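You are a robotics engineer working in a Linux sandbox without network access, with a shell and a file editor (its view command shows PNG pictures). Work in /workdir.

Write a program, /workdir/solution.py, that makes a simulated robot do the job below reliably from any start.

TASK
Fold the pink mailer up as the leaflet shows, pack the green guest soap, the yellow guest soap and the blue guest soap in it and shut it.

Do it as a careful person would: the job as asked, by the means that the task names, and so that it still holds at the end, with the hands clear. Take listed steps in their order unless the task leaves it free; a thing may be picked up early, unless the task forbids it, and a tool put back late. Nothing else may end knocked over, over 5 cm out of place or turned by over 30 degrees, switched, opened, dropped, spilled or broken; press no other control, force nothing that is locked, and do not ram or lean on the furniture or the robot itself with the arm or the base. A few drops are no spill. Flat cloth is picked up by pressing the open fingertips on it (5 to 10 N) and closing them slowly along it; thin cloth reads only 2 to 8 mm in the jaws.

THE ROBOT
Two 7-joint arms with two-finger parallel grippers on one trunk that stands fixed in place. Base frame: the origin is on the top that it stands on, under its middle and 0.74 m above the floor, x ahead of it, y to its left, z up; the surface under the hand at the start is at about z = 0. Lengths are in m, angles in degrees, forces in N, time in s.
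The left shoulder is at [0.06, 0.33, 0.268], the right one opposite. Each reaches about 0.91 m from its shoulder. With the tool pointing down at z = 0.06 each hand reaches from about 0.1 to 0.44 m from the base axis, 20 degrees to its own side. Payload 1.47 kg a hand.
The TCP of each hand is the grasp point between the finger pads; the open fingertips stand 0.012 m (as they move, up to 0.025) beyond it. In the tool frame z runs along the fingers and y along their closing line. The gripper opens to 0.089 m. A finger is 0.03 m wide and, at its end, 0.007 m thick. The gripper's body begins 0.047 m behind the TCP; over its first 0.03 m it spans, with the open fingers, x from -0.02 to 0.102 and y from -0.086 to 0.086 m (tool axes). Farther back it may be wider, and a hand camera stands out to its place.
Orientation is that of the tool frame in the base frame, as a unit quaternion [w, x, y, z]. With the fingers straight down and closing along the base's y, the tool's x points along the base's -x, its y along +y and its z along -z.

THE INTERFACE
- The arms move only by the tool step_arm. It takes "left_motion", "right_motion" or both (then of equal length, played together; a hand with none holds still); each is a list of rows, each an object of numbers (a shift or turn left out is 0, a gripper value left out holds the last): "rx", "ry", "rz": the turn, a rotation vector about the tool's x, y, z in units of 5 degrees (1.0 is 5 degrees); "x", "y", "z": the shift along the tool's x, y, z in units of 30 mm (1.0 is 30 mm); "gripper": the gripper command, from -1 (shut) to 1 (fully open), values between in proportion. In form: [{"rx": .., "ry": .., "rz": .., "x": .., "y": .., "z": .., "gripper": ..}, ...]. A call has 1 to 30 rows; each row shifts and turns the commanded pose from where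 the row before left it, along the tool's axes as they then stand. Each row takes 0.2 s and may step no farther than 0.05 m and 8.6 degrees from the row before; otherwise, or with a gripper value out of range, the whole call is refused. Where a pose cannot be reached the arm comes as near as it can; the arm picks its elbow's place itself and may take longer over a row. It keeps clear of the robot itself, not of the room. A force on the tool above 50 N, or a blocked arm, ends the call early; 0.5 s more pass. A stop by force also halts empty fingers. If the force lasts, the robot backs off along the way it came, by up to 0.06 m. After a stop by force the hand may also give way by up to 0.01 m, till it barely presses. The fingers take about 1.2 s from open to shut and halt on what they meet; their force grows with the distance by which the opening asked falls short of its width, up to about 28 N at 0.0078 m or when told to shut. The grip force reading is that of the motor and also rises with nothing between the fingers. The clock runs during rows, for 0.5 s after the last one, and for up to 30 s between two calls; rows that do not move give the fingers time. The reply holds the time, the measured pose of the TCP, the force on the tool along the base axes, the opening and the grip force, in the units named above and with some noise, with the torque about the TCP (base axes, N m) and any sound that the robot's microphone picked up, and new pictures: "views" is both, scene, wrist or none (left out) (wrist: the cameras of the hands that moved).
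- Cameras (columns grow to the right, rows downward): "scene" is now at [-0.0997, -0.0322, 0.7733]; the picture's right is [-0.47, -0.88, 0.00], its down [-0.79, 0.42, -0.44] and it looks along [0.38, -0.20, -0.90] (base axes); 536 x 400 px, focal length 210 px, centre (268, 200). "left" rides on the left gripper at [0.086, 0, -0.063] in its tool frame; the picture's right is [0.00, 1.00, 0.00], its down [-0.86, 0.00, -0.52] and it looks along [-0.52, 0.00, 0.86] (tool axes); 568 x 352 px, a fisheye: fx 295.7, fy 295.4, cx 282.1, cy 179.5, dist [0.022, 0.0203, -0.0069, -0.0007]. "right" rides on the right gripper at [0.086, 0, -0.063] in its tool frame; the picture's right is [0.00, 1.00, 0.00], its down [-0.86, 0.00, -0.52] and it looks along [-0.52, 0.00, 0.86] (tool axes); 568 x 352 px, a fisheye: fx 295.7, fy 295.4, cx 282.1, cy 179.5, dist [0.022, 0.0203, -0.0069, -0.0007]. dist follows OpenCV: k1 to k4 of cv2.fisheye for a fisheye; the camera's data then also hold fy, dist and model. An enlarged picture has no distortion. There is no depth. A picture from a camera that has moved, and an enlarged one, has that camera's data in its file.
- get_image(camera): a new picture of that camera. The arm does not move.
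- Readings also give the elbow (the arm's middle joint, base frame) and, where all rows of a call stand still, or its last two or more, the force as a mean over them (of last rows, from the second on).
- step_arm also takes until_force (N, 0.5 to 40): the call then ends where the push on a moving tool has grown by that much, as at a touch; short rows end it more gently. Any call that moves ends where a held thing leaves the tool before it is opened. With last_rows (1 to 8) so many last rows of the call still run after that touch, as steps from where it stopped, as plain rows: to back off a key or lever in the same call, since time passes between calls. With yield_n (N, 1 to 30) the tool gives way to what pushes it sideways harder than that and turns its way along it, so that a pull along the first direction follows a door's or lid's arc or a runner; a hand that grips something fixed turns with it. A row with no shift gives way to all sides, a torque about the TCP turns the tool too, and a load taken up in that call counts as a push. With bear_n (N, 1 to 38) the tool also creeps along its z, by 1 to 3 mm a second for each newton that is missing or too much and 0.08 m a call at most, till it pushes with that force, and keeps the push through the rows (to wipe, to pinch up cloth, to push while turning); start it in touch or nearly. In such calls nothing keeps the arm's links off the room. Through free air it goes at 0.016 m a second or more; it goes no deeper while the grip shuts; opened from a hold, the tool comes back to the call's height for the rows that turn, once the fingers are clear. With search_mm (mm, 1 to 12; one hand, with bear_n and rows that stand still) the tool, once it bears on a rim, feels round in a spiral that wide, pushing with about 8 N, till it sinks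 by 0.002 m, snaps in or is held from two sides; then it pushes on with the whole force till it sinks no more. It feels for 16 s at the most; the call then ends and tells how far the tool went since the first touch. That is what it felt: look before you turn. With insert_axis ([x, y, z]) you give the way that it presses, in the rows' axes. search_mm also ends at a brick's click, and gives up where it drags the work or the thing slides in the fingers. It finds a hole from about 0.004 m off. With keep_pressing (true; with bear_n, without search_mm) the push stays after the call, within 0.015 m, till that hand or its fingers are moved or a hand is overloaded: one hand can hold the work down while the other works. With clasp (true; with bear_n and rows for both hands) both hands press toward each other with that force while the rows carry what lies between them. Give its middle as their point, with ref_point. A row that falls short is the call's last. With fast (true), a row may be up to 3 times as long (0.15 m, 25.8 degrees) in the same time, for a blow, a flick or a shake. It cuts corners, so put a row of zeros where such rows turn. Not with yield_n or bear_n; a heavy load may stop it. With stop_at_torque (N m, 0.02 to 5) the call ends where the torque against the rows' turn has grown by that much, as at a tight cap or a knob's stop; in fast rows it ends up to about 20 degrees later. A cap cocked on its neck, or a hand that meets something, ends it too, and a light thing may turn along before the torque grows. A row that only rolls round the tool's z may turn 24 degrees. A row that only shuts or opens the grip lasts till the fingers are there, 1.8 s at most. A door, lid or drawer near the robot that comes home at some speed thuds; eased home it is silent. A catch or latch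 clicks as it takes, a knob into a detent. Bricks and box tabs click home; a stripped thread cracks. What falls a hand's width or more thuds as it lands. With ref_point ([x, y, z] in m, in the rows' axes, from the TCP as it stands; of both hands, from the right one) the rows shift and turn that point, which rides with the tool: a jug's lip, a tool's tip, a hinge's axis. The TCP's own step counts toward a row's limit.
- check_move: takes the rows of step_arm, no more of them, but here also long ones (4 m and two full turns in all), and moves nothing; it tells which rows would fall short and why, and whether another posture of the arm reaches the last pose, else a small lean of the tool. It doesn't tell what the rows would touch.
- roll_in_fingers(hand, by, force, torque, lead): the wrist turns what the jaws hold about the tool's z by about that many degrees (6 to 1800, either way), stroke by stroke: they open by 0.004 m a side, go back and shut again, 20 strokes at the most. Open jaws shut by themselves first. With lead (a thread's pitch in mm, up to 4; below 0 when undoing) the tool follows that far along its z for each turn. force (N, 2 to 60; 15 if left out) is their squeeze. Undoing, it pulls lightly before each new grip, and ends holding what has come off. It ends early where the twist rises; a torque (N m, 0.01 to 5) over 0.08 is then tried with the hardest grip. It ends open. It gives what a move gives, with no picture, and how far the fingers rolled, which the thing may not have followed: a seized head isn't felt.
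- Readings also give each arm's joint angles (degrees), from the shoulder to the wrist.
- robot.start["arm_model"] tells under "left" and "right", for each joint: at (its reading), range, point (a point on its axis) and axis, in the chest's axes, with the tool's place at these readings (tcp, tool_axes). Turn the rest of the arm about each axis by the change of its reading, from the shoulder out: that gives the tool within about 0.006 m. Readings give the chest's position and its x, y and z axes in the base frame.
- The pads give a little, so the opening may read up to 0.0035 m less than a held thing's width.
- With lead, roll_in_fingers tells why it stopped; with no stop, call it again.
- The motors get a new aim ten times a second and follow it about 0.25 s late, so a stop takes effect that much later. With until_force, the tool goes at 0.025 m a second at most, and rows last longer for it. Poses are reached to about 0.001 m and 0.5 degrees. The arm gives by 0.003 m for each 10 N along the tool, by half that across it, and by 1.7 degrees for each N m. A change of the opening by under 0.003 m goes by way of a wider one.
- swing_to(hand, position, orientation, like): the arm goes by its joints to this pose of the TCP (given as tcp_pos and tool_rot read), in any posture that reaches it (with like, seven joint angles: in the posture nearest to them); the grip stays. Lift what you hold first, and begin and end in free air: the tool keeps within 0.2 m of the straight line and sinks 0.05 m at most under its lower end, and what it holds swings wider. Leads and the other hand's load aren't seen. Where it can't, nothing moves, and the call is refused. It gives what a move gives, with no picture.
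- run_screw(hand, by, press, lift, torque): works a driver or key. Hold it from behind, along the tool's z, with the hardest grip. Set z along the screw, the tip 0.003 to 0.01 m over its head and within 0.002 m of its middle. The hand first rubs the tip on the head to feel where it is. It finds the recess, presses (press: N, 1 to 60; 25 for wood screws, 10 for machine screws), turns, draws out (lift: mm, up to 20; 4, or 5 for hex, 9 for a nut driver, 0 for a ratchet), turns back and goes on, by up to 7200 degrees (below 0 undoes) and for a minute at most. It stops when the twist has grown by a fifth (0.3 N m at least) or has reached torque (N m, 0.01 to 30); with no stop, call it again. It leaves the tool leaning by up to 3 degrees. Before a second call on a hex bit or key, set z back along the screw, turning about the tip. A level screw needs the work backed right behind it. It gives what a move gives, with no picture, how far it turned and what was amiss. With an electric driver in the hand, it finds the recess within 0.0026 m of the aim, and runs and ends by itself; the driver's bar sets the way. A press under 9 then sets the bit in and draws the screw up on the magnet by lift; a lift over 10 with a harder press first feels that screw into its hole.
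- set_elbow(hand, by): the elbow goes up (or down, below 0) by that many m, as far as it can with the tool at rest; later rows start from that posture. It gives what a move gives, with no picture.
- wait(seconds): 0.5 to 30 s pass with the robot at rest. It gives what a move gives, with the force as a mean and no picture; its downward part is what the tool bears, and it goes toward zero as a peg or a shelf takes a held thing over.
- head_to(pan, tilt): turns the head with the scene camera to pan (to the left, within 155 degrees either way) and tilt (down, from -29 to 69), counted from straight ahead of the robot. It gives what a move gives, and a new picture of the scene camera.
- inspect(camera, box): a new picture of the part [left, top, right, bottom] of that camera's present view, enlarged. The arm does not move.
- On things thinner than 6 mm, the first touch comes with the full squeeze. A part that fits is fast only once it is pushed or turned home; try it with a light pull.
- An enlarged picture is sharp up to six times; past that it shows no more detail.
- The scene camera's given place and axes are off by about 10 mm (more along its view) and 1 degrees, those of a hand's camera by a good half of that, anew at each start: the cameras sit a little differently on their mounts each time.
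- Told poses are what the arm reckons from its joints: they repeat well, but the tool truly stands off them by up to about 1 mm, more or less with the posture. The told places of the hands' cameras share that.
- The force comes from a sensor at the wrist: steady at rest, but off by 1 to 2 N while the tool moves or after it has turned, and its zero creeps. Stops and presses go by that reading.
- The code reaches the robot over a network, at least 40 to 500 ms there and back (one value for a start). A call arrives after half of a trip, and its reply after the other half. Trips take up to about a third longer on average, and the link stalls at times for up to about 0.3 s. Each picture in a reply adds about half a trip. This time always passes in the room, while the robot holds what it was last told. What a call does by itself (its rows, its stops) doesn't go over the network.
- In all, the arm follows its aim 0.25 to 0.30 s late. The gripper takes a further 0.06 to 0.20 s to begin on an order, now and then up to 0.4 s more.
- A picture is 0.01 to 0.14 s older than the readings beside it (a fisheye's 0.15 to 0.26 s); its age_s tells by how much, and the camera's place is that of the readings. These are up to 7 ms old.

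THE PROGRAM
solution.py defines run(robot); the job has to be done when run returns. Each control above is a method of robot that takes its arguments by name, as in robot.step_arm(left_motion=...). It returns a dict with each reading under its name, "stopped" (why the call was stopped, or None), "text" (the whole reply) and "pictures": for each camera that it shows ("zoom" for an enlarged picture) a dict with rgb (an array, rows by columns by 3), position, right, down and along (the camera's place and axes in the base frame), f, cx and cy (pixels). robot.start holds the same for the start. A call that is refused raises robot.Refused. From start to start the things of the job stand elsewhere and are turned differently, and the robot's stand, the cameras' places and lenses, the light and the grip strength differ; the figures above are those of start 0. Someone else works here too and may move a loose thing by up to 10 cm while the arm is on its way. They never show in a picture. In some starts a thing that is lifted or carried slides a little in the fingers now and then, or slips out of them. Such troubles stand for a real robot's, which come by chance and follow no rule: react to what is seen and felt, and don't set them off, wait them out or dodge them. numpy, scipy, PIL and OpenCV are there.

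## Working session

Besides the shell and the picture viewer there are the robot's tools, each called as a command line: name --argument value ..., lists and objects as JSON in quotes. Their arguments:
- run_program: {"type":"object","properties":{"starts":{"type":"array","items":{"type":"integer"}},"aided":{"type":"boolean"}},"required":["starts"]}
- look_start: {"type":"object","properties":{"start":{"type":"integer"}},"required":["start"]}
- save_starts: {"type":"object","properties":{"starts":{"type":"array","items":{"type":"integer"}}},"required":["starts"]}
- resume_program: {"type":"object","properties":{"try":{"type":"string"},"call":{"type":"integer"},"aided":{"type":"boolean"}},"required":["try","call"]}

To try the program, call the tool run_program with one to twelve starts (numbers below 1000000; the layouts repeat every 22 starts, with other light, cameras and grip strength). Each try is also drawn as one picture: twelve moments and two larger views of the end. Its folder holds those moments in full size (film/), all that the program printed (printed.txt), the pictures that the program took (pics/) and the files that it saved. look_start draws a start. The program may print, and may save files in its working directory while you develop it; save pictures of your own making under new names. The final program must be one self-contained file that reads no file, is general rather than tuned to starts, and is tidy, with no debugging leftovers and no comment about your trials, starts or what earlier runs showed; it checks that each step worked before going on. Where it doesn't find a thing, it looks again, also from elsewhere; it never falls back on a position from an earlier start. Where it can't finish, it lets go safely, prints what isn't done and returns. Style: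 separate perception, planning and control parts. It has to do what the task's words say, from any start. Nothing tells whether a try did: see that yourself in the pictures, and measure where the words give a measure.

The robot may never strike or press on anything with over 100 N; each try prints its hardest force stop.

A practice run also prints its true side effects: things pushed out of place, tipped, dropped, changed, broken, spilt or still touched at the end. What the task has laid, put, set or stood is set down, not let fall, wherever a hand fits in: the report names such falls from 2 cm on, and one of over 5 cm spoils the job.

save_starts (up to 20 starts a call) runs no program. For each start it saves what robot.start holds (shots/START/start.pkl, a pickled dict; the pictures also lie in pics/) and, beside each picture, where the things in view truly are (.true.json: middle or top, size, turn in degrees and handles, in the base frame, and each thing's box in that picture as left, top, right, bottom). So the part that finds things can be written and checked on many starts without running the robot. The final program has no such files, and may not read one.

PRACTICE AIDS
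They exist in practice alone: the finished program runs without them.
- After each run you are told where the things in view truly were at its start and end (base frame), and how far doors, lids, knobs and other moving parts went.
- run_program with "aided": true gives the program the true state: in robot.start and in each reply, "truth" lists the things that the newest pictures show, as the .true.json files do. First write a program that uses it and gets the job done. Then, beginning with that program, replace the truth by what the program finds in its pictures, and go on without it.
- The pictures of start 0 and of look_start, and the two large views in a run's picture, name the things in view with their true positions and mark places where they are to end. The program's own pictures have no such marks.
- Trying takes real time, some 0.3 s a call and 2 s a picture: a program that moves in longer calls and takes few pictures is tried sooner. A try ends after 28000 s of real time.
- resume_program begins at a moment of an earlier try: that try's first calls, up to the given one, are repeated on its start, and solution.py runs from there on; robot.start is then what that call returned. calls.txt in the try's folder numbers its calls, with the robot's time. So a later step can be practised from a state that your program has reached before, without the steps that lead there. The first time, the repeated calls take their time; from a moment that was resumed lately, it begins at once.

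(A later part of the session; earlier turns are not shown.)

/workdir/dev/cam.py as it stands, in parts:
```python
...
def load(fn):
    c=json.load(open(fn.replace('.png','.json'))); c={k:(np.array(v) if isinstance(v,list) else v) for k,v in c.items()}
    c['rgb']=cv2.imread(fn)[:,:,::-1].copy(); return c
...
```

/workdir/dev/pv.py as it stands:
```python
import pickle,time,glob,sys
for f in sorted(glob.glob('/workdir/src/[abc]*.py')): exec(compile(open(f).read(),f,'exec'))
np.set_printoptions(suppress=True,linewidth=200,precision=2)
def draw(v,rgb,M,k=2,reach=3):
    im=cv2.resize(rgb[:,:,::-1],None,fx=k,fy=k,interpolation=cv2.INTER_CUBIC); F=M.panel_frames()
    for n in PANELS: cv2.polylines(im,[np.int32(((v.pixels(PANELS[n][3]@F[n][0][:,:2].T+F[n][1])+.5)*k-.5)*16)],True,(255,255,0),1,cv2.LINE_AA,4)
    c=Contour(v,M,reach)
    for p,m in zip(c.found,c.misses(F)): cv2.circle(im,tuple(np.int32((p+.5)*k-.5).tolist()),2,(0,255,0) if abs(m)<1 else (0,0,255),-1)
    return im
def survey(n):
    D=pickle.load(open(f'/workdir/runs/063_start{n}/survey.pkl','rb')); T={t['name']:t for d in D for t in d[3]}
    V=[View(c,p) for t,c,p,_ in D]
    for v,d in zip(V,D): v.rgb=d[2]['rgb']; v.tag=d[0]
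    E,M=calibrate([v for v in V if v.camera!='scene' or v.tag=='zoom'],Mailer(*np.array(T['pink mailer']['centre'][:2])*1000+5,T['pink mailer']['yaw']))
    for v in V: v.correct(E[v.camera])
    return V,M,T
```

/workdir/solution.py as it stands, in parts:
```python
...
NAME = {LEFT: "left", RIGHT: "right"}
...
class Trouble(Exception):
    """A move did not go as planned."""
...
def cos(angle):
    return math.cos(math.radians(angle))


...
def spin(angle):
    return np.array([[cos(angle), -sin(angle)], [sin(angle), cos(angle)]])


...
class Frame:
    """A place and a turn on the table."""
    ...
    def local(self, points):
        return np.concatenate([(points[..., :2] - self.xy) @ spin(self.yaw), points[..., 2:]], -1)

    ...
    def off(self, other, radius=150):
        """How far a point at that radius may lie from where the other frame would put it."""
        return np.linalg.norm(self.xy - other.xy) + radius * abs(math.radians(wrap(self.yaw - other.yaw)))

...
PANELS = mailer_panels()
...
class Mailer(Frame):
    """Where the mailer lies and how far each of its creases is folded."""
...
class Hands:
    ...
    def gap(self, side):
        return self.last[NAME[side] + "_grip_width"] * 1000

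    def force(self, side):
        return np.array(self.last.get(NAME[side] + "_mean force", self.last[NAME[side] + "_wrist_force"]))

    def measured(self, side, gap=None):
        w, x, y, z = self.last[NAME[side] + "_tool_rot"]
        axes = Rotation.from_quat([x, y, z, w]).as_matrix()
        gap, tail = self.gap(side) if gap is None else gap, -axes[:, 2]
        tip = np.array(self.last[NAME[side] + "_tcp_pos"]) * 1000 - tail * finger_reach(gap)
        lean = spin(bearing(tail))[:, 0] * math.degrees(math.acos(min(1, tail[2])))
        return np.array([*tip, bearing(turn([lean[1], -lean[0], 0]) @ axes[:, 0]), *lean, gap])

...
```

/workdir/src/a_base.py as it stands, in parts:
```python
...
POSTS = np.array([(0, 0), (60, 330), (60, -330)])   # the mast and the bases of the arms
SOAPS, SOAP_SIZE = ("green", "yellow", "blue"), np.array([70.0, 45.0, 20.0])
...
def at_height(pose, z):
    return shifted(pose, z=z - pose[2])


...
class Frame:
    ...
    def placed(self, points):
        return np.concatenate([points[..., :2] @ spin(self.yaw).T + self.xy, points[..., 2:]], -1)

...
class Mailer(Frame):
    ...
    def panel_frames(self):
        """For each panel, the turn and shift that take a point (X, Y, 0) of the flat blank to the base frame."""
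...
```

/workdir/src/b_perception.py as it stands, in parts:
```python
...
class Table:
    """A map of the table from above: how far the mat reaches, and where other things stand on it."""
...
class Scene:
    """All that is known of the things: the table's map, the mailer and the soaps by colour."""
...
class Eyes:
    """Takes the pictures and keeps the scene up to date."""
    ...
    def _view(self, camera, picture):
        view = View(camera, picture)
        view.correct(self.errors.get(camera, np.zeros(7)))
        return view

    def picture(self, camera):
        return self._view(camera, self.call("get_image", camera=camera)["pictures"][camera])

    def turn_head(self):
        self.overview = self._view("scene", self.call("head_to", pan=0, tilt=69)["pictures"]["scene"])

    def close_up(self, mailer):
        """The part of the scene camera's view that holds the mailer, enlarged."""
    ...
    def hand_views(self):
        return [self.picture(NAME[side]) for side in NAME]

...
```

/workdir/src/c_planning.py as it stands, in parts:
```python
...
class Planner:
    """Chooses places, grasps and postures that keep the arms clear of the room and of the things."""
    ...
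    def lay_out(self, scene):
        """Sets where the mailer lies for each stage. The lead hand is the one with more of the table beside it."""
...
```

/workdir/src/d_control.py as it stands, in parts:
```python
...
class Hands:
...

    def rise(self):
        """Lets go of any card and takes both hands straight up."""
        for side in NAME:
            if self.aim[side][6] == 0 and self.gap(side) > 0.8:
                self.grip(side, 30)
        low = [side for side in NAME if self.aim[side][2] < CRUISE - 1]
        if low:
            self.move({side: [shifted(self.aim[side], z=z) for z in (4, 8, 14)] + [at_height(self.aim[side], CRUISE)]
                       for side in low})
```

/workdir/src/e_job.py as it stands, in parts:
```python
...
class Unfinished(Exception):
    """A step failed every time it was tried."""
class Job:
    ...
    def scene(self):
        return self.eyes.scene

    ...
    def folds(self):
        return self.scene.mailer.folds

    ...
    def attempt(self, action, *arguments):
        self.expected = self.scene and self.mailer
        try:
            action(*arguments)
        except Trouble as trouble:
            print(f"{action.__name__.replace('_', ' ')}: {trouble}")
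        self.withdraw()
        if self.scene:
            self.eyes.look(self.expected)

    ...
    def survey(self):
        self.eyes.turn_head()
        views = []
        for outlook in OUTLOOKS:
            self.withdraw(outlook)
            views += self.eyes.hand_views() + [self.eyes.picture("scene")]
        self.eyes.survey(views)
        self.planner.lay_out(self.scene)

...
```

```bash
cd /workdir && cat > dev/shim.py <<'EOF'

# ---------------------------------------------------------------- DEV SHIM
import pickle, time, zlib, os, traceback
np.set_printoptions(suppress=True, linewidth=200, precision=1)
LOG = open('log.txt', 'w')
def log(*a): print(*a, file=LOG, flush=True)
def key_name(k): return 'pink mailer ' + ({'front': 'front wall', 'back': 'back wall', 'lid': 'lid', 'tuck': 'tuck flap', 'bottom': 'x'}[k] if isinstance(k, str) else NAME[k[1]] + ' ' + {'outer': 'outer wall', 'top': 'wall top', 'inner': 'inner wall', 'wing': 'lid wing'}.get(k[0], k[0]))
def ab(k): return k[0].upper() if isinstance(k, str) else NAME[k[1]][0] + ''.join(w[0] for w in k[0].split()).upper()
def fmt(M): return '(%.0f,%.0f,%.1f) ' % (*M.xy, M.yaw) + ' '.join('%s=%.0f' % (ab(k), v) for k, v in M.folds.items() if abs(v) > 1.5)
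def truth_mailer(T, old):
    m = T.get('pink mailer')
    K = {'pink mailer back wall': (0, 51.5), 'pink mailer front wall': (0, -51.5), 'pink mailer right outer wall': (103.2, 0), 'pink mailer left outer wall': (-103.2, 0)}
    P = [(K[n], T[n]['pivot']) for n in K if n in T] + ([((0, 0), m['centre'])] if m else [])
    for s in NAME:
        o = T.get('pink mailer %s outer wall' % NAME[s]); i = T.get('pink mailer %s inner wall' % NAME[s])
        if o: P.append(((s * (103.2 + 26.5 * cos(o['now'])), 0), o['centre']))
        if i and i['centre'][2] < 0.003: P += [((s * 163.2, 0), i['pivot']), ((s * 188.7, 0), i['centre'])]
    A = np.array([p[0] for p in P], float); Q = np.array([p[1][:2] for p in P]) * 1000; a = A - A.mean(0); q = Q - Q.mean(0)
    yaw = math.degrees(math.atan2((a[:, 0] * q[:, 1] - a[:, 1] * q[:, 0]).sum(), (a * q).sum()))
    return Mailer(*(Q.mean(0) - spin(yaw) @ A.mean(0)), yaw, {k: T[key_name(k)]['now'] if key_name(k) in T else old.folds[k] for k in PANELS})
def truth_soaps(T): return {c: Frame(*np.array(T[c + ' guest soap']['centre'][:2]) * 1000, T[c + ' guest soap']['yaw']) for c in SOAPS if c + ' guest soap' in T}
def flat_m(M): return (*M.xy, M.yaw, dict(M.folds))
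def flat_s(S): return {c: (*f.xy, f.yaw) for c, f in S.items()}
class Dbg:
    def __init__(s, robot, state):
        s.r = robot; s.start = dict(robot.start); s.Refused = robot.Refused; s.n = 0; s.T = {}; s.pics = []
        if state: s.start['arm_model'] = state['arm_model']; s.n = state['n']
    def __getattr__(s, name):
        def f(**k):
            s.n += 1
            try: r = getattr(s.r, name)(**k)
            except s.Refused as e: log('  #%d REFUSED' % s.n, name, str(e)[:200]); raise
            s.T.update({t['name']: t for t in r.get('truth', [])})
            for c, p in (r.get('pictures') or {}).items():
                p = dict(p); p['png'] = cv2.imencode('.png', p.pop('rgb'))[1].tobytes(); s.pics.append((k.get('camera', c), p))
            ex = [l for l in r['text'].split('\n') if not l.startswith(('t:', 'left_', 'right_', 'chest', 'head pan', 'stops so far', 'hardest', 'taken', 'truth')) and 'joints allow' not in l and 'as much as was asked' not in l]
            if name in ('step_arm', 'swing_to', 'wait'):
                H = s.job.hands; keep = H.last; H.last = r; B = s.job.scene.mailer if s.job.scene else Frame(0, 0, 0)
                log('  #%d' % s.n, name[:5], 't%.0f' % r['t'], ' '.join('%s%s F%s g%.1f' % (NAME[q][0], B.local(H.measured(q)[:3]).round(1).tolist(), np.r_[spin(-B.yaw) @ H.force(q)[:2], H.force(q)[2]].round().astype(int).tolist(), H.gap(q)) for q in NAME).replace(', ', ','), ' | '.join(ex)[:240]); H.last = keep
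            return r
        return f
def dump(job, kind, before, **more):
    R = job.hands.robot; S = job.scene
    state = dict(n=R.n, arm_model=R.start['arm_model'], errors=job.eyes.errors, mailer=flat_m(S.mailer), soaps=flat_s(S.soaps), latched=job.latched, set_down=job.set_down, aim=job.hands.aim,
                 extra={k: v for k, v in job.__dict__.items() if k not in ('hands', 'eyes', 'planner', 'expected')})
    pickle.dump(dict(kind=kind, act=R.act, before=before, pics=R.pics, truth=R.T, state=state, **more), open('%04d_%s.pkl' % (R.n, kind), 'wb')); R.pics = []
def wrap_eye(name):
    real = getattr(Eyes, name, None)
    def f(self, *a):
        job = JOB; R = job.hands.robot; R.T = {}; R.pics = []; S = self.scene; before = (flat_m(S.mailer), flat_s(S.soaps)); t = time.process_time(); out = None
        try:
            if TRUTH or not real:
                if name == 'look': self.close_up(a[0]); self.hand_views(); S.mailer = truth_mailer(R.T, a[0]); S.soaps.update(truth_soaps(R.T))
                else: self.picture(a[0])
                if name == 'confirm_soap':
                    out = truth_soaps(R.T)[a[1]]; out.yaw = S.soaps[a[1]].yaw + (out.yaw - S.soaps[a[1]].yaw + 90) % 180 - 90
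                    if out.off(S.soaps[a[1]], 30) > 20: S.soaps[a[1]] = out; raise Trouble('soap moved')
            else: out = real(self, *a)
            return out
        finally:
            if name == 'look':
                log('LOOK #%d' % R.n, fmt(S.mailer), '%.1fs' % (time.process_time() - t), {c[0]: np.r_[f.xy, f.yaw].round().astype(int).tolist() for c, f in S.soaps.items()})
                if R.T and not TRUTH: log('TRUE     ', fmt(truth_mailer(R.T, S.mailer)), {c[0]: np.r_[f.xy, f.yaw].round().astype(int).tolist() for c, f in truth_soaps(R.T).items()})
            dump(job, name, before, args=[flat_m(x) if isinstance(x, Mailer) else x for x in a])
    setattr(Eyes, name, f)
for name in ('look', 'confirm', 'confirm_soap'): wrap_eye(name)
_attempt = Job.attempt
def attempt(self, action, *a):
    R = self.hands.robot; R.act = action.__name__; log('ACT #%d' % R.n, R.act, [x.xy.round().tolist() if isinstance(x, Frame) else x for x in a])
    COUNT[R.act] = COUNT.get(R.act, 0) + 1
    if STOP and COUNT.get(STOP[0], 0) >= STOP[1] or sum(COUNT.values()) > MOST: raise Unfinished('dev stop')
    def act(*a):
        try: return action(*a)
        except Trouble as e: log('TROUBLE', e, [(f.name, f.lineno) for f in traceback.extract_tb(e.__traceback__)][1:]); raise
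    act.__name__ = action.__name__
    return _attempt(self, act, *a)
Job.attempt = attempt; COUNT = {}
_survey = Eyes.survey
def survey(self, views):
    R = JOB.hands.robot
    try: _survey(self, views)
    finally: pickle.dump(dict(pics=R.pics, truth=R.T, table=self.scene and self.scene.table.__dict__, arm_model=R.start['arm_model']), open('survey.pkl', 'wb'))
    log('SURVEY', fmt(self.scene.mailer), self.scene.table.low, self.scene.table.high)
Eyes.survey = survey
_init = Job.__init__
def init(self, robot):
    global JOB
    state = RESUME and pickle.load(open(RESUME, 'rb'))['state']
    R = Dbg(robot, state); R.job = JOB = self; _init(self, R)
    if state:
        sv = pickle.load(open(os.path.dirname(RESUME) + '/survey.pkl', 'rb')); pickle.dump(sv, open('survey.pkl', 'wb'))
        tb = Table.__new__(Table); tb.__dict__ = sv['table']; E = self.eyes; E.errors = state['errors']; E.scene = Scene(tb, Mailer(*state['mailer'])); E.scene.soaps = {c: Frame(*v) for c, v in state['soaps'].items()}
        p = dict(sv['pics'][0][1]); p['rgb'] = cv2.imdecode(np.frombuffer(p['png'], np.uint8), 1); E.overview = E._view('scene', p)
        self.__dict__.update(state['extra']); self.hands.aim = state['aim']; self.planner.lay_out(E.scene)
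Job.__init__ = init
EOF
cat > dev/b.sh <<'EOF'
#!/bin/bash
# usage: dev/b.sh "TRUTH=1; RESUME='runs/..../0123_look.pkl'; STOP=('fold_ears',1)"
cd /workdir; cat src/*.py > solution.py
echo "
TRUTH=0; RESUME=None; STOP=None; MOST=200
$1
RESUME = RESUME and '/workdir/' + RESUME" >> solution.py
cat dev/shim.py >> solution.py
python3 -c "import ast;ast.parse(open('solution.py').read())"
EOF
chmod +x dev/b.sh; dev/b.sh "TRUTH=1; MOST=14"
```

```text
(no output)
```

run_program --starts '[16]' --aided true

```text
start 16: the program crashed; ended at 45 s after 24 calls; force stops 0; side effects: none; picture: runs/064_start16/film.png
truly, at the start (base frame, m): pink mailer middle [0.143, -0.045, 0.002], turned -88.0 degrees; green guest soap middle [0.342, 0.171, 0.01], turned -135.0 degrees; pink mailer inside top [0.147, -0.045, 0.003], turned -88.0 degrees; yellow guest soap middle [0.182, 0.256, 0.01], turned 6.0 degrees; blue guest soap middle [0.217, -0.326, 0.01], turned 120.0 degrees; mailer leaflet middle [0.503, -0.093, 0.133], turned -92.0 degrees; coffee soap bar middle [0.378, 0.33, 0.029], turned -92.0 degrees; pink mailer right lid wing middle [0.303, -0.15, 0.002], turned to 0.0 degrees (shut 90.0, open 0.0); pink mailer left lid wing middle [0.294, 0.072, 0.002], turned to 0.0 degrees (shut 90.0, open 0.0); pink mailer right back ear middle [0.225, -0.164, 0.002], turned to 0.0 degrees (shut 90.0, open 0.0); pink mailer tuck flap middle [0.371, -0.036, 0.002], turned to -0.0 degrees (shut 90.0, open 0.0); pink mailer lid middle [0.298, -0.039, 0.002], turned to -0.0 degrees (shut 90.0, open 0.0); pink mailer back wall middle [0.222, -0.042, 0.002], turned to -0.0 degrees (shut 90.0, open 0.0); pink mailer left back ear middle [0.215, 0.08,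 0.002], turned to 0.0 degrees (shut 90.0, open 0.0); pink mailer right outer wall middle [0.149, -0.175, 0.002], turned to -0.0 degrees (shut 90.0, open 0.0); pink mailer right wall top middle [0.15, -0.205, 0.002], turned to 0.0 degrees (shut 90.0, open 0.0)
truly, at the end (base frame, m): pink mailer middle [0.143, -0.045, 0.002], turned -88.0 degrees; green guest soap middle [0.342, 0.171, 0.01], turned -135.0 degrees; pink mailer inside top [0.147, -0.045, 0.003], turned -88.0 degrees; yellow guest soap middle [0.182, 0.256, 0.01], turned 6.0 degrees; blue guest soap middle [0.217, -0.326, 0.01], turned 120.0 degrees; coffee soap bar middle [0.378, 0.33, 0.029], turned -92.0 degrees; pink mailer right lid wing middle [0.303, -0.15, 0.002], turned to 0.0 degrees (shut 90.0, open 0.0); mailer leaflet middle [0.503, -0.093, 0.133], turned -92.0 degrees; pink mailer right back ear middle [0.225, -0.164, 0.002], turned to 0.0 degrees (shut 90.0, open 0.0); pink mailer right inner wall middle [0.152, -0.234, 0.002], turned to 0.0 degrees (shut 90.0, open 0.0); pink mailer right wall top middle [0.15, -0.205, 0.002], turned to 0.0 degrees (shut 90.0, open 0.0); pink mailer right outer wall middle [0.149, -0.175, 0.002], turned to -0.0 degrees (shut 90.0, open 0.0); pink mailer left lid wing middle [0.294, 0.072, 0.002], turned to 0.0 degrees (shut 90.0, open 0.0); pink mailer left back ear middle [0.215, 0.08, 0.002], turned to 0.0 degrees (shut 90.0, open 0.0); pink mailer left inner wall middle [0.135, 0.143, 0.002], turned to 0.0 degrees (shut 90.0, open 0.0); pink mailer lid middle [0.298, -0.039, 0.002], turned to -0.0 degrees (shut 90.0, open 0.0)
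truly, parts that move: pink mailer right lid wing turns from 90 (shut) to 0 (open) degrees: 0 at the start, 0 to 0 on the way, 0 at the end; pink mailer left lid wing turns from 90 (shut) to 0 (open) degrees: 0 at the start, 0 to 0 on the way, 0 at the end; pink mailer right back ear turns from 90 (shut) to 0 (open) degrees: 0 at the start, 0 to 0 on the way, 0 at the end; pink mailer tuck flap turns from 90 (shut) to 0 (open) degrees: -0 at the start, -0 to -0 on the way, -0 at the end; pink mailer lid turns from 90 (shut) to 0 (open) degrees: -0 at the start, -0 to -0 on the way, -0 at the end; pink mailer back wall turns from 90 (shut) to 0 (open) degrees: -0 at the start, -0 to -0 on the way, -0 at the end; pink mailer left back ear turns from 90 (shut) to 0 (open) degrees: 0 at the start, 0 to 0 on the way, 0 at the end; pink mailer right outer wall turns from 90 (shut) to 0 (open) degrees: -0 at the start, -0 to -0 on the way, -0 at the end
Traceback (most recent call last):
  File "solution.py", line 1669, in run
    job.run()
    ~~~~~~~^^
  File "solution.py", line 1291, in run
    self.step("finding the mailer", lambda: self.scene, self.survey)
    ~~~~~~~~~^^^^^^^^^^^^^^^^^^^^^^^^^^^^^^^^^^^^^^^^^^^^^^^^^^^^^^^
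  File "solution.py", line 1337, in step
    self.attempt(action, *arguments)
    ~~~~~~~~~~~~^^^^^^^^^^^^^^^^^^^^
  File "solution.py", line 1753, in attempt
    return _attempt(self, act, *a)
  File "solution.py", line 1367, in attempt
    self.eyes.look(self.expected)
    ~~~~~~~~~~~~~~^^^^^^^^^^^^^^^
  File "solution.py", line 1730, in f
    if name == 'look': self.close_up(a[0]); self.hand_views(); S.mailer = truth_mailer(R.T, a[0]); S.soaps.update(truth_soaps(R.T))
                       ~~~~~~~~~~~~~^^^^^^
  File "solution.py", line 597, in close_up
    for name, (axes, origin) in mailer.panel_frames().items()]))
                                ^^^^^^^^^^^^^^^^^^^
AttributeError: 'NoneType' object has no attribute 'panel_frames'
```

```bash
cd /workdir && sed -i 's/self.eyes.look(self.expected)/self.eyes.look(self.expected or self.mailer)/; s/        self.expected = self.scene and self.mailer/        self.expected = None/' src/e_job.py && python3 - <<'EOF'
import re
p='src/d_control.py'; s=open(p).read()
s=s.replace("def rise(self):","def rise(self, height=CRUISE):").replace("self.aim[side][2] < CRUISE - 1]","self.aim[side][2] < height - 1]").replace("[at_height(self.aim[side], CRUISE)]","[at_height(self.aim[side], height)]")
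open(p,'w').write(s)
p='src/e_job.py'; s=open(p).read()
s=s.replace("        self.eyes.turn_head()\n","        self.eyes.turn_head()\n        self.hands.rise(LOOKOUT[2])\n")
open(p,'w').write(s)
EOF
cat >> dev/shim.py <<'EOF'
_run = run
def run(robot):
    try: _run(robot)
    except Exception: traceback.print_exc(file=LOG); print(traceback.format_exc()[-600:]); LOG.flush()
    if STOP or MOST < 200: robot.head_to(pan=150, tilt=-20)
EOF
dev/b.sh "TRUTH=1; MOST=14"
```

```text
(no output)
```

run_program --starts '[16]' --aided true

```text
start 16: the program ran to its end; ended at 478 s after 254 calls; force stops 0; side effects: none; picture: runs/065_start16/film.png
truly, at the start (base frame, m): pink mailer middle [0.143, -0.045, 0.002], turned -88.0 degrees; green guest soap middle [0.342, 0.171, 0.01], turned -135.0 degrees; pink mailer inside top [0.147, -0.045, 0.003], turned -88.0 degrees; yellow guest soap middle [0.182, 0.256, 0.01], turned 6.0 degrees; blue guest soap middle [0.217, -0.326, 0.01], turned 120.0 degrees; mailer leaflet middle [0.503, -0.093, 0.133], turned -92.0 degrees; coffee soap bar middle [0.378, 0.33, 0.029], turned -92.0 degrees; pink mailer right lid wing middle [0.303, -0.15, 0.002], turned to 0.0 degrees (shut 90.0, open 0.0); pink mailer left lid wing middle [0.294, 0.072, 0.002], turned to 0.0 degrees (shut 90.0, open 0.0); pink mailer right back ear middle [0.225, -0.164, 0.002], turned to 0.0 degrees (shut 90.0, open 0.0); pink mailer tuck flap middle [0.371, -0.036, 0.002], turned to -0.0 degrees (shut 90.0, open 0.0); pink mailer lid middle [0.298, -0.039, 0.002], turned to -0.0 degrees (shut 90.0, open 0.0); pink mailer back wall middle [0.222, -0.042, 0.002], turned to -0.0 degrees (shut 90.0, open 0.0); pink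 mailer left back ear middle [0.215, 0.08, 0.002], turned to 0.0 degrees (shut 90.0, open 0.0); pink mailer right outer wall middle [0.149, -0.175, 0.002], turned to -0.0 degrees (shut 90.0, open 0.0); pink mailer right wall top middle [0.15, -0.205, 0.002], turned to 0.0 degrees (shut 90.0, open 0.0)
truly, at the end (base frame, m): pink mailer middle [0.241, -0.014, 0.002], turned -90.0 degrees; green guest soap middle [0.272, 0.356, 0.01], turned 13.0 degrees; pink mailer inside top [0.245, -0.014, 0.003], turned -90.0 degrees; yellow guest soap middle [0.277, 0.455, 0.01], turned -162.0 degrees; blue guest soap middle [0.229, -0.391, 0.01], turned 160.0 degrees; pink mailer right lid wing middle [0.324, -0.125, 0.1], turned to 0.0 degrees (shut 90.0, open 0.0); pink mailer left lid wing middle [0.324, 0.097, 0.1], turned to 0.0 degrees (shut 90.0, open 0.0); pink mailer tuck flap middle [0.341, -0.014, 0.17], turned to 1.0 degrees (shut 90.0, open 0.0); pink mailer lid middle [0.324, -0.014, 0.099], turned to 7.1 degrees (shut 90.0, open 0.0); coffee soap bar middle [0.378, 0.33, 0.029], turned -92.0 degrees; pink mailer right back ear middle [0.302, -0.136, 0.025], turned to 0.0 degrees (shut 90.0, open 0.0); pink mailer left back ear middle [0.301, 0.108, 0.025], turned to 0.0 degrees (shut 90.0, open 0.0); pink mailer right inner wall middle [0.241, -0.203, 0.002], turned to -0.0 degrees (shut 90.0, open 0.0); pink mailer right wall top middle [0.241, -0.174, 0.002], turned to -0.0 degrees (shut 90.0, open 0.0); pink mailer left inner wall middle [0.24, 0.175, 0.002], turned to 0.1 degrees (shut 90.0, open 0.0); mailer leaflet middle [0.503, -0.093, 0.133], turned -92.0 degrees
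truly, parts that move: pink mailer right lid wing turns from 90 (shut) to 0 (open) degrees: 0 at the start, 0 to 0 on the way, 0 at the end; pink mailer left lid wing turns from 90 (shut) to 0 (open) degrees: 0 at the start, 0 to 0 on the way, 0 at the end; pink mailer right back ear turns from 90 (shut) to 0 (open) degrees: 0 at the start, 0 to 0 on the way, 0 at the end; pink mailer tuck flap turns from 90 (shut) to 0 (open) degrees: -0 at the start, -0 to 3.6 on the way, 1 at the end; pink mailer lid turns from 90 (shut) to 0 (open) degrees: -0 at the start, -0 to 18.6 on the way, 7.1 at the end; pink mailer back wall turns from 90 (shut) to 0 (open) degrees: -0 at the start, -0 to 125.1 on the way, 68.7 at the end; pink mailer left back ear turns from 90 (shut) to 0 (open) degrees: 0 at the start, 0 to 0 on the way, 0 at the end; pink mailer right outer wall turns from 90 (shut) to 0 (open) degrees: -0 at the start, -0 to 0.1 on the way, 0.1 at the end
park one: soap moved
park one: stopped in row 15 (left hand): the held thing left the tool; the commanded pose is now the measured one
park one: soap moved
Not done, nor anything after it: dev stop.
```

```bash
cd /workdir; grep -v '^  #' runs/065_start16/log.txt; grep -n -B12 -A8 'left the tool' runs/065_start16/log.txt | cut -c1-200 | head -50; tail -32 runs/065_start16/log.txt | cut -c1-200
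```

```text
ACT #0 survey []
SURVEY (144,-46,272.6)  [ -30.7 -706.4] [627.1 610.1]
LOOK #28 (143,-45,-87.4)  0.1s {'g': [342, 171, -135], 'y': [182, 256, 6], 'b': [217, -326, 120]}
ACT #28 park_one [['green', 'yellow', 'blue']]
LOOK #51 (143,-45,-87.4)  0.1s {'g': [306, 240, 1], 'y': [182, 256, 6], 'b': [217, -326, 120]}
ACT #51 park_one [['green', 'yellow', 'blue']]
LOOK #70 (143,-45,-87.4)  0.1s {'g': [305, 241, 1], 'y': [182, 256, 6], 'b': [217, -326, 120]}
ACT #70 park_one [['green', 'yellow', 'blue']]
TROUBLE soap moved [('park_one', 1563), ('move_soap', 1587), ('f', 1735)]
LOOK #80 (143,-45,-87.4)  0.1s {'g': [264, 252, 8], 'y': [182, 256, 6], 'b': [217, -326, 120]}
ACT #80 park_one [['green', 'yellow', 'blue']]
TROUBLE stopped in row 15 (left hand): the held thing left the tool; the commanded pose is now the measured one [('park_one', 1563), ('move_soap', 1595), ('move', 1199)]
LOOK #97 (143,-45,-87.4)  0.1s {'g': [272, 356, 13], 'y': [182, 256, 6], 'b': [217, -326, 120]}
ACT #97 park_one [['yellow', 'blue']]
LOOK #116 (143,-45,-87.4)  0.1s {'g': [272, 356, 13], 'y': [301, 239, 4], 'b': [217, -326, 120]}
ACT #116 park_one [['yellow', 'blue']]
TROUBLE soap moved [('park_one', 1563), ('move_soap', 1587), ('f', 1735)]
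LOOK #126 (143,-45,-87.4)  0.1s {'g': [272, 356, 13], 'y': [357, 266, -5], 'b': [217, -326, 120]}
ACT #126 park_one [['yellow', 'blue']]
LOOK #147 (143,-45,-87.4)  0.1s {'g': [272, 356, 13], 'y': [277, 455, -162], 'b': [217, -326, 120]}
ACT #147 park_one [['blue']]
LOOK #166 (143,-45,-87.4)  0.1s {'g': [272, 356, 13], 'y': [277, 455, -162], 'b': [229, -391, 160]}
ACT #166 clasp [[100.0, 10.0]]
LOOK #182 (100,8,-89.4)  0.1s {'g': [272, 356, 13], 'y': [277, 455, -162], 'b': [229, -391, 160]}
ACT #182 raise_lid [1]
LOOK #205 (99,9,-89.8) B=36 L=7 0.1s {'g': [272, 356, 13], 'y': [277, 455, -162], 'b': [229, -391, 160]}
ACT #205 clasp [[190.0, -100.0]]
LOOK #220 (189,-102,-89.6) B=32 L=6 0.1s {'g': [272, 356, 13], 'y': [277, 455, -162], 'b': [229, -391, 160]}
ACT #220 stand_lid [1]
LOOK #238 (188,-100,-89.6) B=68 L=7 0.1s {'g': [272, 356, 13], 'y': [277, 455, -162], 'b': [229, -391, 160]}
ACT #238 carry [[240.0, -15.0]]
LOOK #253 (241,-14,-89.8) B=68 L=7 0.1s {'g': [272, 356, 13], 'y': [277, 455, -162], 'b': [229, -391, 160]}
ACT #253 lift_front [1]
57-TROUBLE soap moved [('park_one', 1563), ('move_soap', 1587), ('f', 1735)]
58-  #75 step_ t131 l[-278.7,173.7,249.6] F[-3,0,2] g65.7 r[201.2,153.0,330.1] F[-1,0,1] g0.0 
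59-  #76 step_ t132 l[-278.7,174.6,249.9] F[-3,0,2] g0.0 r[201.2,153.0,330.0] F[-1,0,1] g0.0 
60-  #77 swing t134 l[-278.1,174.0,330.4] F[-2,0,2] g0.0 r[201.1,153.0,330.0] F[-1,0,1] g0.0 
61-LOOK #80 (143,-45,-87.4)  0.1s {'g': [264, 252, 8], 'y': [182, 256, 6], 'b': [217, -326, 120]}
62-ACT #80 park_one [['green', 'yellow', 'blue']]
63-  #81 step_ t138 l[-277.7,174.2,330.0] F[-3,0,2] g66.0 r[201.2,153.0,330.0] F[0,0,1] g0.0 
64-  #82 swing t140 l[-291.5,134.1,249.4] F[-3,0,2] g66.0 r[201.2,153.0,330.1] F[-1,0,0] g0.0 
65-  #83 step_ t142 l[-291.9,133.5,65.8] F[-3,0,2] g66.0 r[201.2,153.0,330.1] F[0,0,0] g0.0 
66-  #85 step_ t144 l[-291.8,133.7,5.8] F[-3,0,2] g66.0 r[201.2,153.0,330.1] F[0,0,0] g0.0 
67-  #86 step_ t146 l[-292.1,134.4,6.4] F[-2,0,1] g45.3 r[201.2,153.0,330.1] F[-1,-1,1] g0.0 
68-  #87 wait t148 l[-292.1,134.4,6.4] F[-2,0,1] g45.3 r[201.2,153.0,330.0] F[-1,0,0] g0.0 
69:  #88 step_ t152 l[-423.7,138.4,33.7] F[-3,0,2] g36.9 r[201.2,153.0,330.1] F[0,0,0] g0.0 stopped in row 15 (left hand): the held thing left the tool; the commanded pose is now the measured one
70-  #89 step_ t154 l[-423.9,138.4,33.9] F[-3,0,2] g50.7 r[201.2,153.0,330.1] F[0,0,0] g0.0 
71-  #90 wait t156 l[-423.9,138.4,33.9] F[-3,0,2] g50.7 r[201.2,153.0,330.0] F[0,0,0] g0.0 
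72-  #91 step_ t156 l[-424.6,138.6,34.2] F[-3,0,2] g36.9 r[201.2,153.0,330.0] F[0,0,0] g0.0 
73:TROUBLE stopped in row 15 (left hand): the held thing left the tool; the commanded pose is now the measured one [('park_one', 1563), ('move_soap', 1595), ('move', 1199)]
74-  #92 step_ t159 l[-423.8,138.3,250.6] F[-3,0,1] g36.9 r[201.2,153.0,330.1] F[0,0,1] g0.0 
75-  #93 step_ t161 l[-425.0,138.3,250.4] F[-2,0,1] g0.0 r[201.2,153.0,330.1] F[-1,0,0] g0.0 
76-  #94 swing t163 l[-277.8,174.4,329.7] F[-3,0,1] g0.0 r[201.4,153.0,330.1] F[-1,0,0] g0.0 
77-LOOK #97 (143,-45,-87.4)  0.1s {'g': [272, 356, 13], 'y': [182, 256, 6], 'b': [217, -326, 120]}
78-ACT #97 park_one [['yellow', 'blue']]
79-  #98 step_ t166 l[-277.5,174.2,329.8] F[-3,0,1] g65.7 r[201.2,153.0,330.1] F[-1,0,0] g0.0 
80-  #99 swing t168 l[-300.0,59.9,249.6] F[-2,0,1] g65.7 r[201.1,153.0,330.1] F[0,0,0] g0.0 
81-  #100 step_ t170 l[-299.6,60.2,69.3] F[-3,0,2] g65.7 r[201.2,153.0,330.1] F[-1,0,0] g0.0 
--
106-  #128 swing t214 l[-293.5,226.6,250.2] F[-2,-1,1] g88.8 r[201.2,153.0,330.1] F[0,0,0] g0.0 
107-  #129 step_ t217 l[-293.3,226.1,69.3] F[-1,0,1] g88.8 r[201.2,153.0,330.1] F[0,0,1] g0.0 
108-  #131 step_ t219 l[-293.4,226.9,9.5] F[-1,-1,1] g88.8 r[201.2,153.0,330.1] F[0,0,0] g0.0 
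109-  #132 step_ t221 l[-292.5,225.8,11.1] F[-1,-1,1] g69.9 r[201.2,153.0,330.0] F[0,0,0] g0.0 
110-  #133 wait t222 l[-292.6,225.8,11.1] F[-2,-1,1] g69.9 r[201.2,153.0,330.1] F[0,0,0] g0.0 
111-  #134 step_ t229 l[-389.4,218.8,232.3] F[-2,-1,1] g69.9 r[201.1,153.0,330.0] F[0,0,0] g0.0 
112-  #135 step_ t236 l[-481.8,161.4,39.6] F[-1,0,0] g69.9 r[201.2,153.0,330.0] F[0,0,0] g0.0 
113-  #136 step_ t238 l[-481.9,161.7,19.7] F[-1,0,0] g69.9 r[201.2,153.0,330.1] F[0,0,0] g0.0 
114-  #137 step_ t240 l[-481.6,162.0,11.3] F[-1,0,0] g69.9 r[201.2,153.0,330.1] F[0,0,0] g0.0 
115-  #138 step_ t242 l[-480.7,161.9,9.5] F[-1,0,1] g76.5 r[201.2,153.0,330.1] F[0,0,0] g0.0 
116-  #139 wait t244 l[-480.8,161.9,9.5] F[-1,0,1] g76.5 r[201.2,153.0,330.1] F[0,0,1] g0.0 
117-  #140 step_ t246 l[-481.3,161.6,39.8] F[-1,0,0] g69.9 r[201.2,153.0,330.0] F[0,0,1] g0.0 
118:  #141 step_ t248 l[-482.5,163.9,218.9] F[-1,1,4] g61.2 r[201.2,153.0,330.0] F[0,0,0] g0.0 stopped in row 9 (left hand): the held thing left the tool; the commanded pose is now the measured one
119-  #142 step_ t249 l[-480.5,160.0,245.0] F[-1,0,1] g61.2 r[201.2,153.0,330.1] F[0,0,1] g0.0 
120-  #143 step_ t251 l[-480.6,160.4,245.7] F[-1,0,0] g0.0 r[201.2,153.0,330.1] F[0,0,0] g0.0 
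121-  #144 swing t253 l[-277.6,174.3,330.1] F[-2,0,2] g0.0 r[201.2,153.0,330.0] F[0,0,0] g0.0 
122-LOOK #147 (143,-45,-87.4)  0.1s {'g': [272, 356, 13], 'y': [277, 455, -162], 'b': [217, -326, 120]}
123-ACT #147 park_one [['blue']]
124-  #148 step_ t257 l[-277.6,174.2,330.1] F[-3,0,2] g0.0 r[201.1,153.0,329.8] F[-1,0,0] g65.7 
125-  #149 swing t258 l[-277.6,174.3,330.1] F[-3,0,1] g0.0 r[290.8,64.4,249.4] F[0,1,0] g65.7 
126-  #150 step_ t261 l[-277.6,174.2,330.1] F[-3,0,2] g0.0 r[291.1,64.0,69.5] F[0,0,0] g65.7 
  #217 swing t407 l[-230.7,206.2,329.6] F[-2,0,2] g0.0 r[249.6,204.8,330.1] F[0,0,0] g0.0 
LOOK #220 (189,-102,-89.6) B=32 L=6 0.1s {'g': [272, 356, 13], 'y': [277, 455, -162], 'b': [229, -391, 160]}
ACT #220 stand_lid [1]
  #221 swing t412 l[-200.1,9.5,249.9] F[1,0,0] g0.0 r[138.9,115.3,330.1] F[0,0,0] g0.0 
  #222 swing t416 l[-200.2,9.7,250.1] F[0,0,0] g0.0 r[-30.5,239.3,249.5] F[0,0,0] g0.0 
  #223 step_ t418 l[-200.1,9.9,57.0] F[1,0,0] g0.0 r[-30.1,239.2,249.6] F[0,0,0] g0.0 
  #225 step_ t420 l[-200.2,9.7,11.8] F[0,0,0] g0.0 r[-30.1,239.2,249.6] F[0,0,0] g0.0 
  #226 step_ t423 l[-199.8,9.9,2.6] F[-5,-4,17] g0.0 r[-30.1,239.2,249.6] F[0,0,0] g0.0 
  #227 step_ t425 l[-199.8,9.9,2.6] F[-1,-1,18] g0.0 r[-30.0,239.2,249.6] F[0,0,0] g0.0 
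  #228 step_ t426 l[-199.8,9.8,2.5] F[-4,1,24] g0.0 r[-30.1,239.2,249.6] F[0,0,0] g0.0 
  #229 step_ t428 l[-199.8,9.8,2.5] F[-4,1,24] g0.0 r[-30.5,238.2,92.7] F[0,0,0] g0.0 
  #230 step_ t433 l[-199.7,9.8,2.5] F[-4,1,24] g0.0 r[-29.8,-47.6,119.2] F[0,1,0] g0.0 
  #231 wait t437 l[-199.7,9.8,2.5] F[-3,0,24] g0.0 r[-29.9,-47.4,119.4] F[0,1,0] g0.0 
  #232 step_ t440 l[-199.7,9.8,2.5] F[-4,0,24] g0.0 r[-30.2,128.1,175.7] F[0,1,0] g0.0 
  #233 step_ t443 l[-204.4,7.2,249.3] F[1,0,0] g0.0 r[-30.1,127.6,250.2] F[0,0,0] g0.0 
  #234 swing t447 l[-204.1,7.5,249.7] F[0,0,0] g0.0 r[138.4,115.2,329.7] F[0,1,0] g0.0 
  #235 swing t450 l[-341.5,119.0,329.7] F[-2,0,2] g0.0 r[138.3,115.2,330.5] F[0,1,0] g0.0 
LOOK #238 (188,-100,-89.6) B=68 L=7 0.1s {'g': [272, 356, 13], 'y': [277, 455, -162], 'b': [229, -391, 160]}
ACT #238 carry [[240.0, -15.0]]
  #239 step_ t453 l[-339.5,119.9,330.0] F[-2,0,2] g0.0 r[140.6,116.3,329.6] F[0,1,0] g39.9 
  #240 swing t455 l[-339.7,119.9,330.0] F[-2,0,2] g0.0 r[-0.8,110.6,249.8] F[0,1,0] g39.9 
  #241 step_ t456 l[-339.5,119.9,330.0] F[-2,0,2] g0.0 r[0.1,110.7,216.0] F[0,1,0] g39.9 
  #243 step_ t458 l[-339.5,119.9,330.0] F[-2,0,2] g0.0 r[0.0,100.6,172.4] F[0,0,0] g39.9 
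  #244 step_ t460 l[-339.5,119.9,330.0] F[-2,0,2] g0.0 r[0.1,101.5,172.0] F[0,0,0] g2.7 
  #245 step_ t465 l[-339.5,119.9,330.0] F[-2,0,2] g0.0 r[-85.1,153.8,172.3] F[-1,1,3] g2.7 
  #246 step_ t466 l[-339.5,119.9,330.0] F[-2,0,2] g0.0 r[-84.5,153.4,171.5] F[0,0,0] g30.0 
  #247 step_ t468 l[-339.5,119.9,330.0] F[-2,0,2] g0.0 r[-83.7,163.6,215.7] F[0,0,0] g30.0 
  #248 step_ t469 l[-339.5,119.9,330.0] F[-2,0,2] g0.0 r[-84.4,163.0,249.3] F[0,1,0] g30.0 
  #249 step_ t471 l[-339.5,119.9,330.0] F[-2,0,2] g0.0 r[-84.3,162.9,249.9] F[0,0,0] g0.0 
  #250 swing t473 l[-339.4,119.9,329.9] F[-2,0,2] g0.0 r[141.0,115.8,329.6] F[0,1,0] g0.0 
LOOK #253 (241,-14,-89.8) B=68 L=7 0.1s {'g': [272, 356, 13], 'y': [277, 455, -162], 'b': [229, -391, 160]}
ACT #253 lift_front [1]
```

```bash
cd /workdir && cat >> dev/pv.py <<'EOF'
def load(path):
    import os
    D=pickle.load(open(path,'rb')); st=D['state']; sv=pickle.load(open(os.path.dirname(path)+'/survey.pkl','rb'))
    tb=Table.__new__(Table); tb.__dict__=sv['table']; S=Scene(tb,Mailer(*st['mailer'])); S.soaps={c:Frame(*v) for c,v in st['soaps'].items()}
    P=Planner({'arm_model':st['arm_model'],'chest position':[0,0,.268]}); P.lay_out(S); return D,S,P
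def load_sc(n):
    d,m,so=pickle.load(open(f'/tmp/sc{n}.pkl','rb')); tb=Table.__new__(Table); tb.__dict__=d; S=Scene(tb,Mailer(*m)); S.soaps={c:Frame(*v) for c,v in so.items()}
    P=Planner(pickle.load(open(f'/workdir/shots/{n}/start.pkl','rb'))); P.lay_out(S); return S,P
def pic(p): p=dict(p); p['rgb']=cv2.imdecode(np.frombuffer(p['png'],np.uint8),1); return p
BOX={**{k:90 for k in PANELS if k!='bottom'},'lid':8,'tuck':0,('wing',1):0,('wing',-1):0}
def plan_map(S,extra=(),paths=()):
    tb=S.table; im=np.zeros(tb.SHAPE+(3,),np.uint8); im[tb.inset>0]=(60,110,60); im[tb.to_thing<0]=(200,200,200)
    im=cv2.resize(im,None,fx=2,fy=2,interpolation=0); px=lambda p:np.int32((np.asarray(p)[...,:2]-tb.CORNER)/2)[...,::-1].copy()
    for p,r in zip(POSTS,(51,66,66)): cv2.circle(im,tuple(px(p).tolist()),r//2,(30,30,30),-1)
    for i,M in enumerate([S.mailer,*extra]):
        for n,(a,o) in M.panel_frames().items(): cv2.polylines(im,[px(PANELS[n][3]@a[:,:2].T+o)],True,(180,120,255) if i==0 else (255,255-40*i%255,0),1)
    for c,f in S.soaps.items(): cv2.fillPoly(im,[px(f.placed(np.array([(35,22.),(35,-22),(-35,-22),(-35,22)])))],{'g':(0,255,0),'y':(0,255,255),'b':(255,100,0)}[c[0]])
    for p in paths: cv2.polylines(im,[px(p)],False,(0,0,255),2)
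    return im[::-1,::-1][:,100:900]
EOF
cat > /tmp/t2.py <<'EOF'
exec(open('dev/pv.py').read())
D,S,P=load('runs/065_start16/0253_look.pkl')
ims=[plan_map(S,[Mailer(*v.xy,v.yaw) for k,v in P.stations.items() if k in('lid',1,-1)])]
for n in (3,5,9,12):
    S,P=load_sc(n); ims.append(plan_map(S,[Mailer(*v.xy,v.yaw) for k,v in P.stations.items() if k in ('flat',)])); print(n,S.table.low,S.table.high,P.lead,{k:v.xy.round().tolist() for k,v in P.stations.items()})
ims.append(ims[0]*0)
cv2.imwrite('/tmp/m.png',np.vstack([np.hstack(ims[i:i+2]) for i in (0,2,4)]))
EOF
python3 /tmp/t2.py
```

```text
3 [-376. -456.] [280. 856.] -1 {'flat': [105.0, -10.0], 'lid': [190.0, 100.0], 'front': [235.0, 15.0], 1: [235.0, 55.0], -1: [235.0, -55.0], 'shut': [235.0, 130.0]}
5 [-367.95 -855.95] [282.16 459.25] 1 {'flat': [107.0, 10.0], 'lid': [190.0, -100.0], 'front': [237.0, -15.0], -1: [237.0, -55.0], 1: [237.0, 55.0], 'shut': [237.0, -130.0]}
9 [ -32. -508.] [624. 808.] -1 {'flat': [50.0, -10.0], 'lid': [168.0, 100.0], 'front': [240.0, 15.0], 1: [255.0, 55.0], -1: [255.0, -55.0], 'shut': [245.0, 130.0]}
12 [ -32. -412.] [628. 904.] -1 {'flat': [100.0, -10.0], 'lid': [190.0, 100.0], 'front': [240.0, 15.0], 1: [255.0, 55.0], -1: [255.0, -55.0], 'shut': [245.0, 130.0]}
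```

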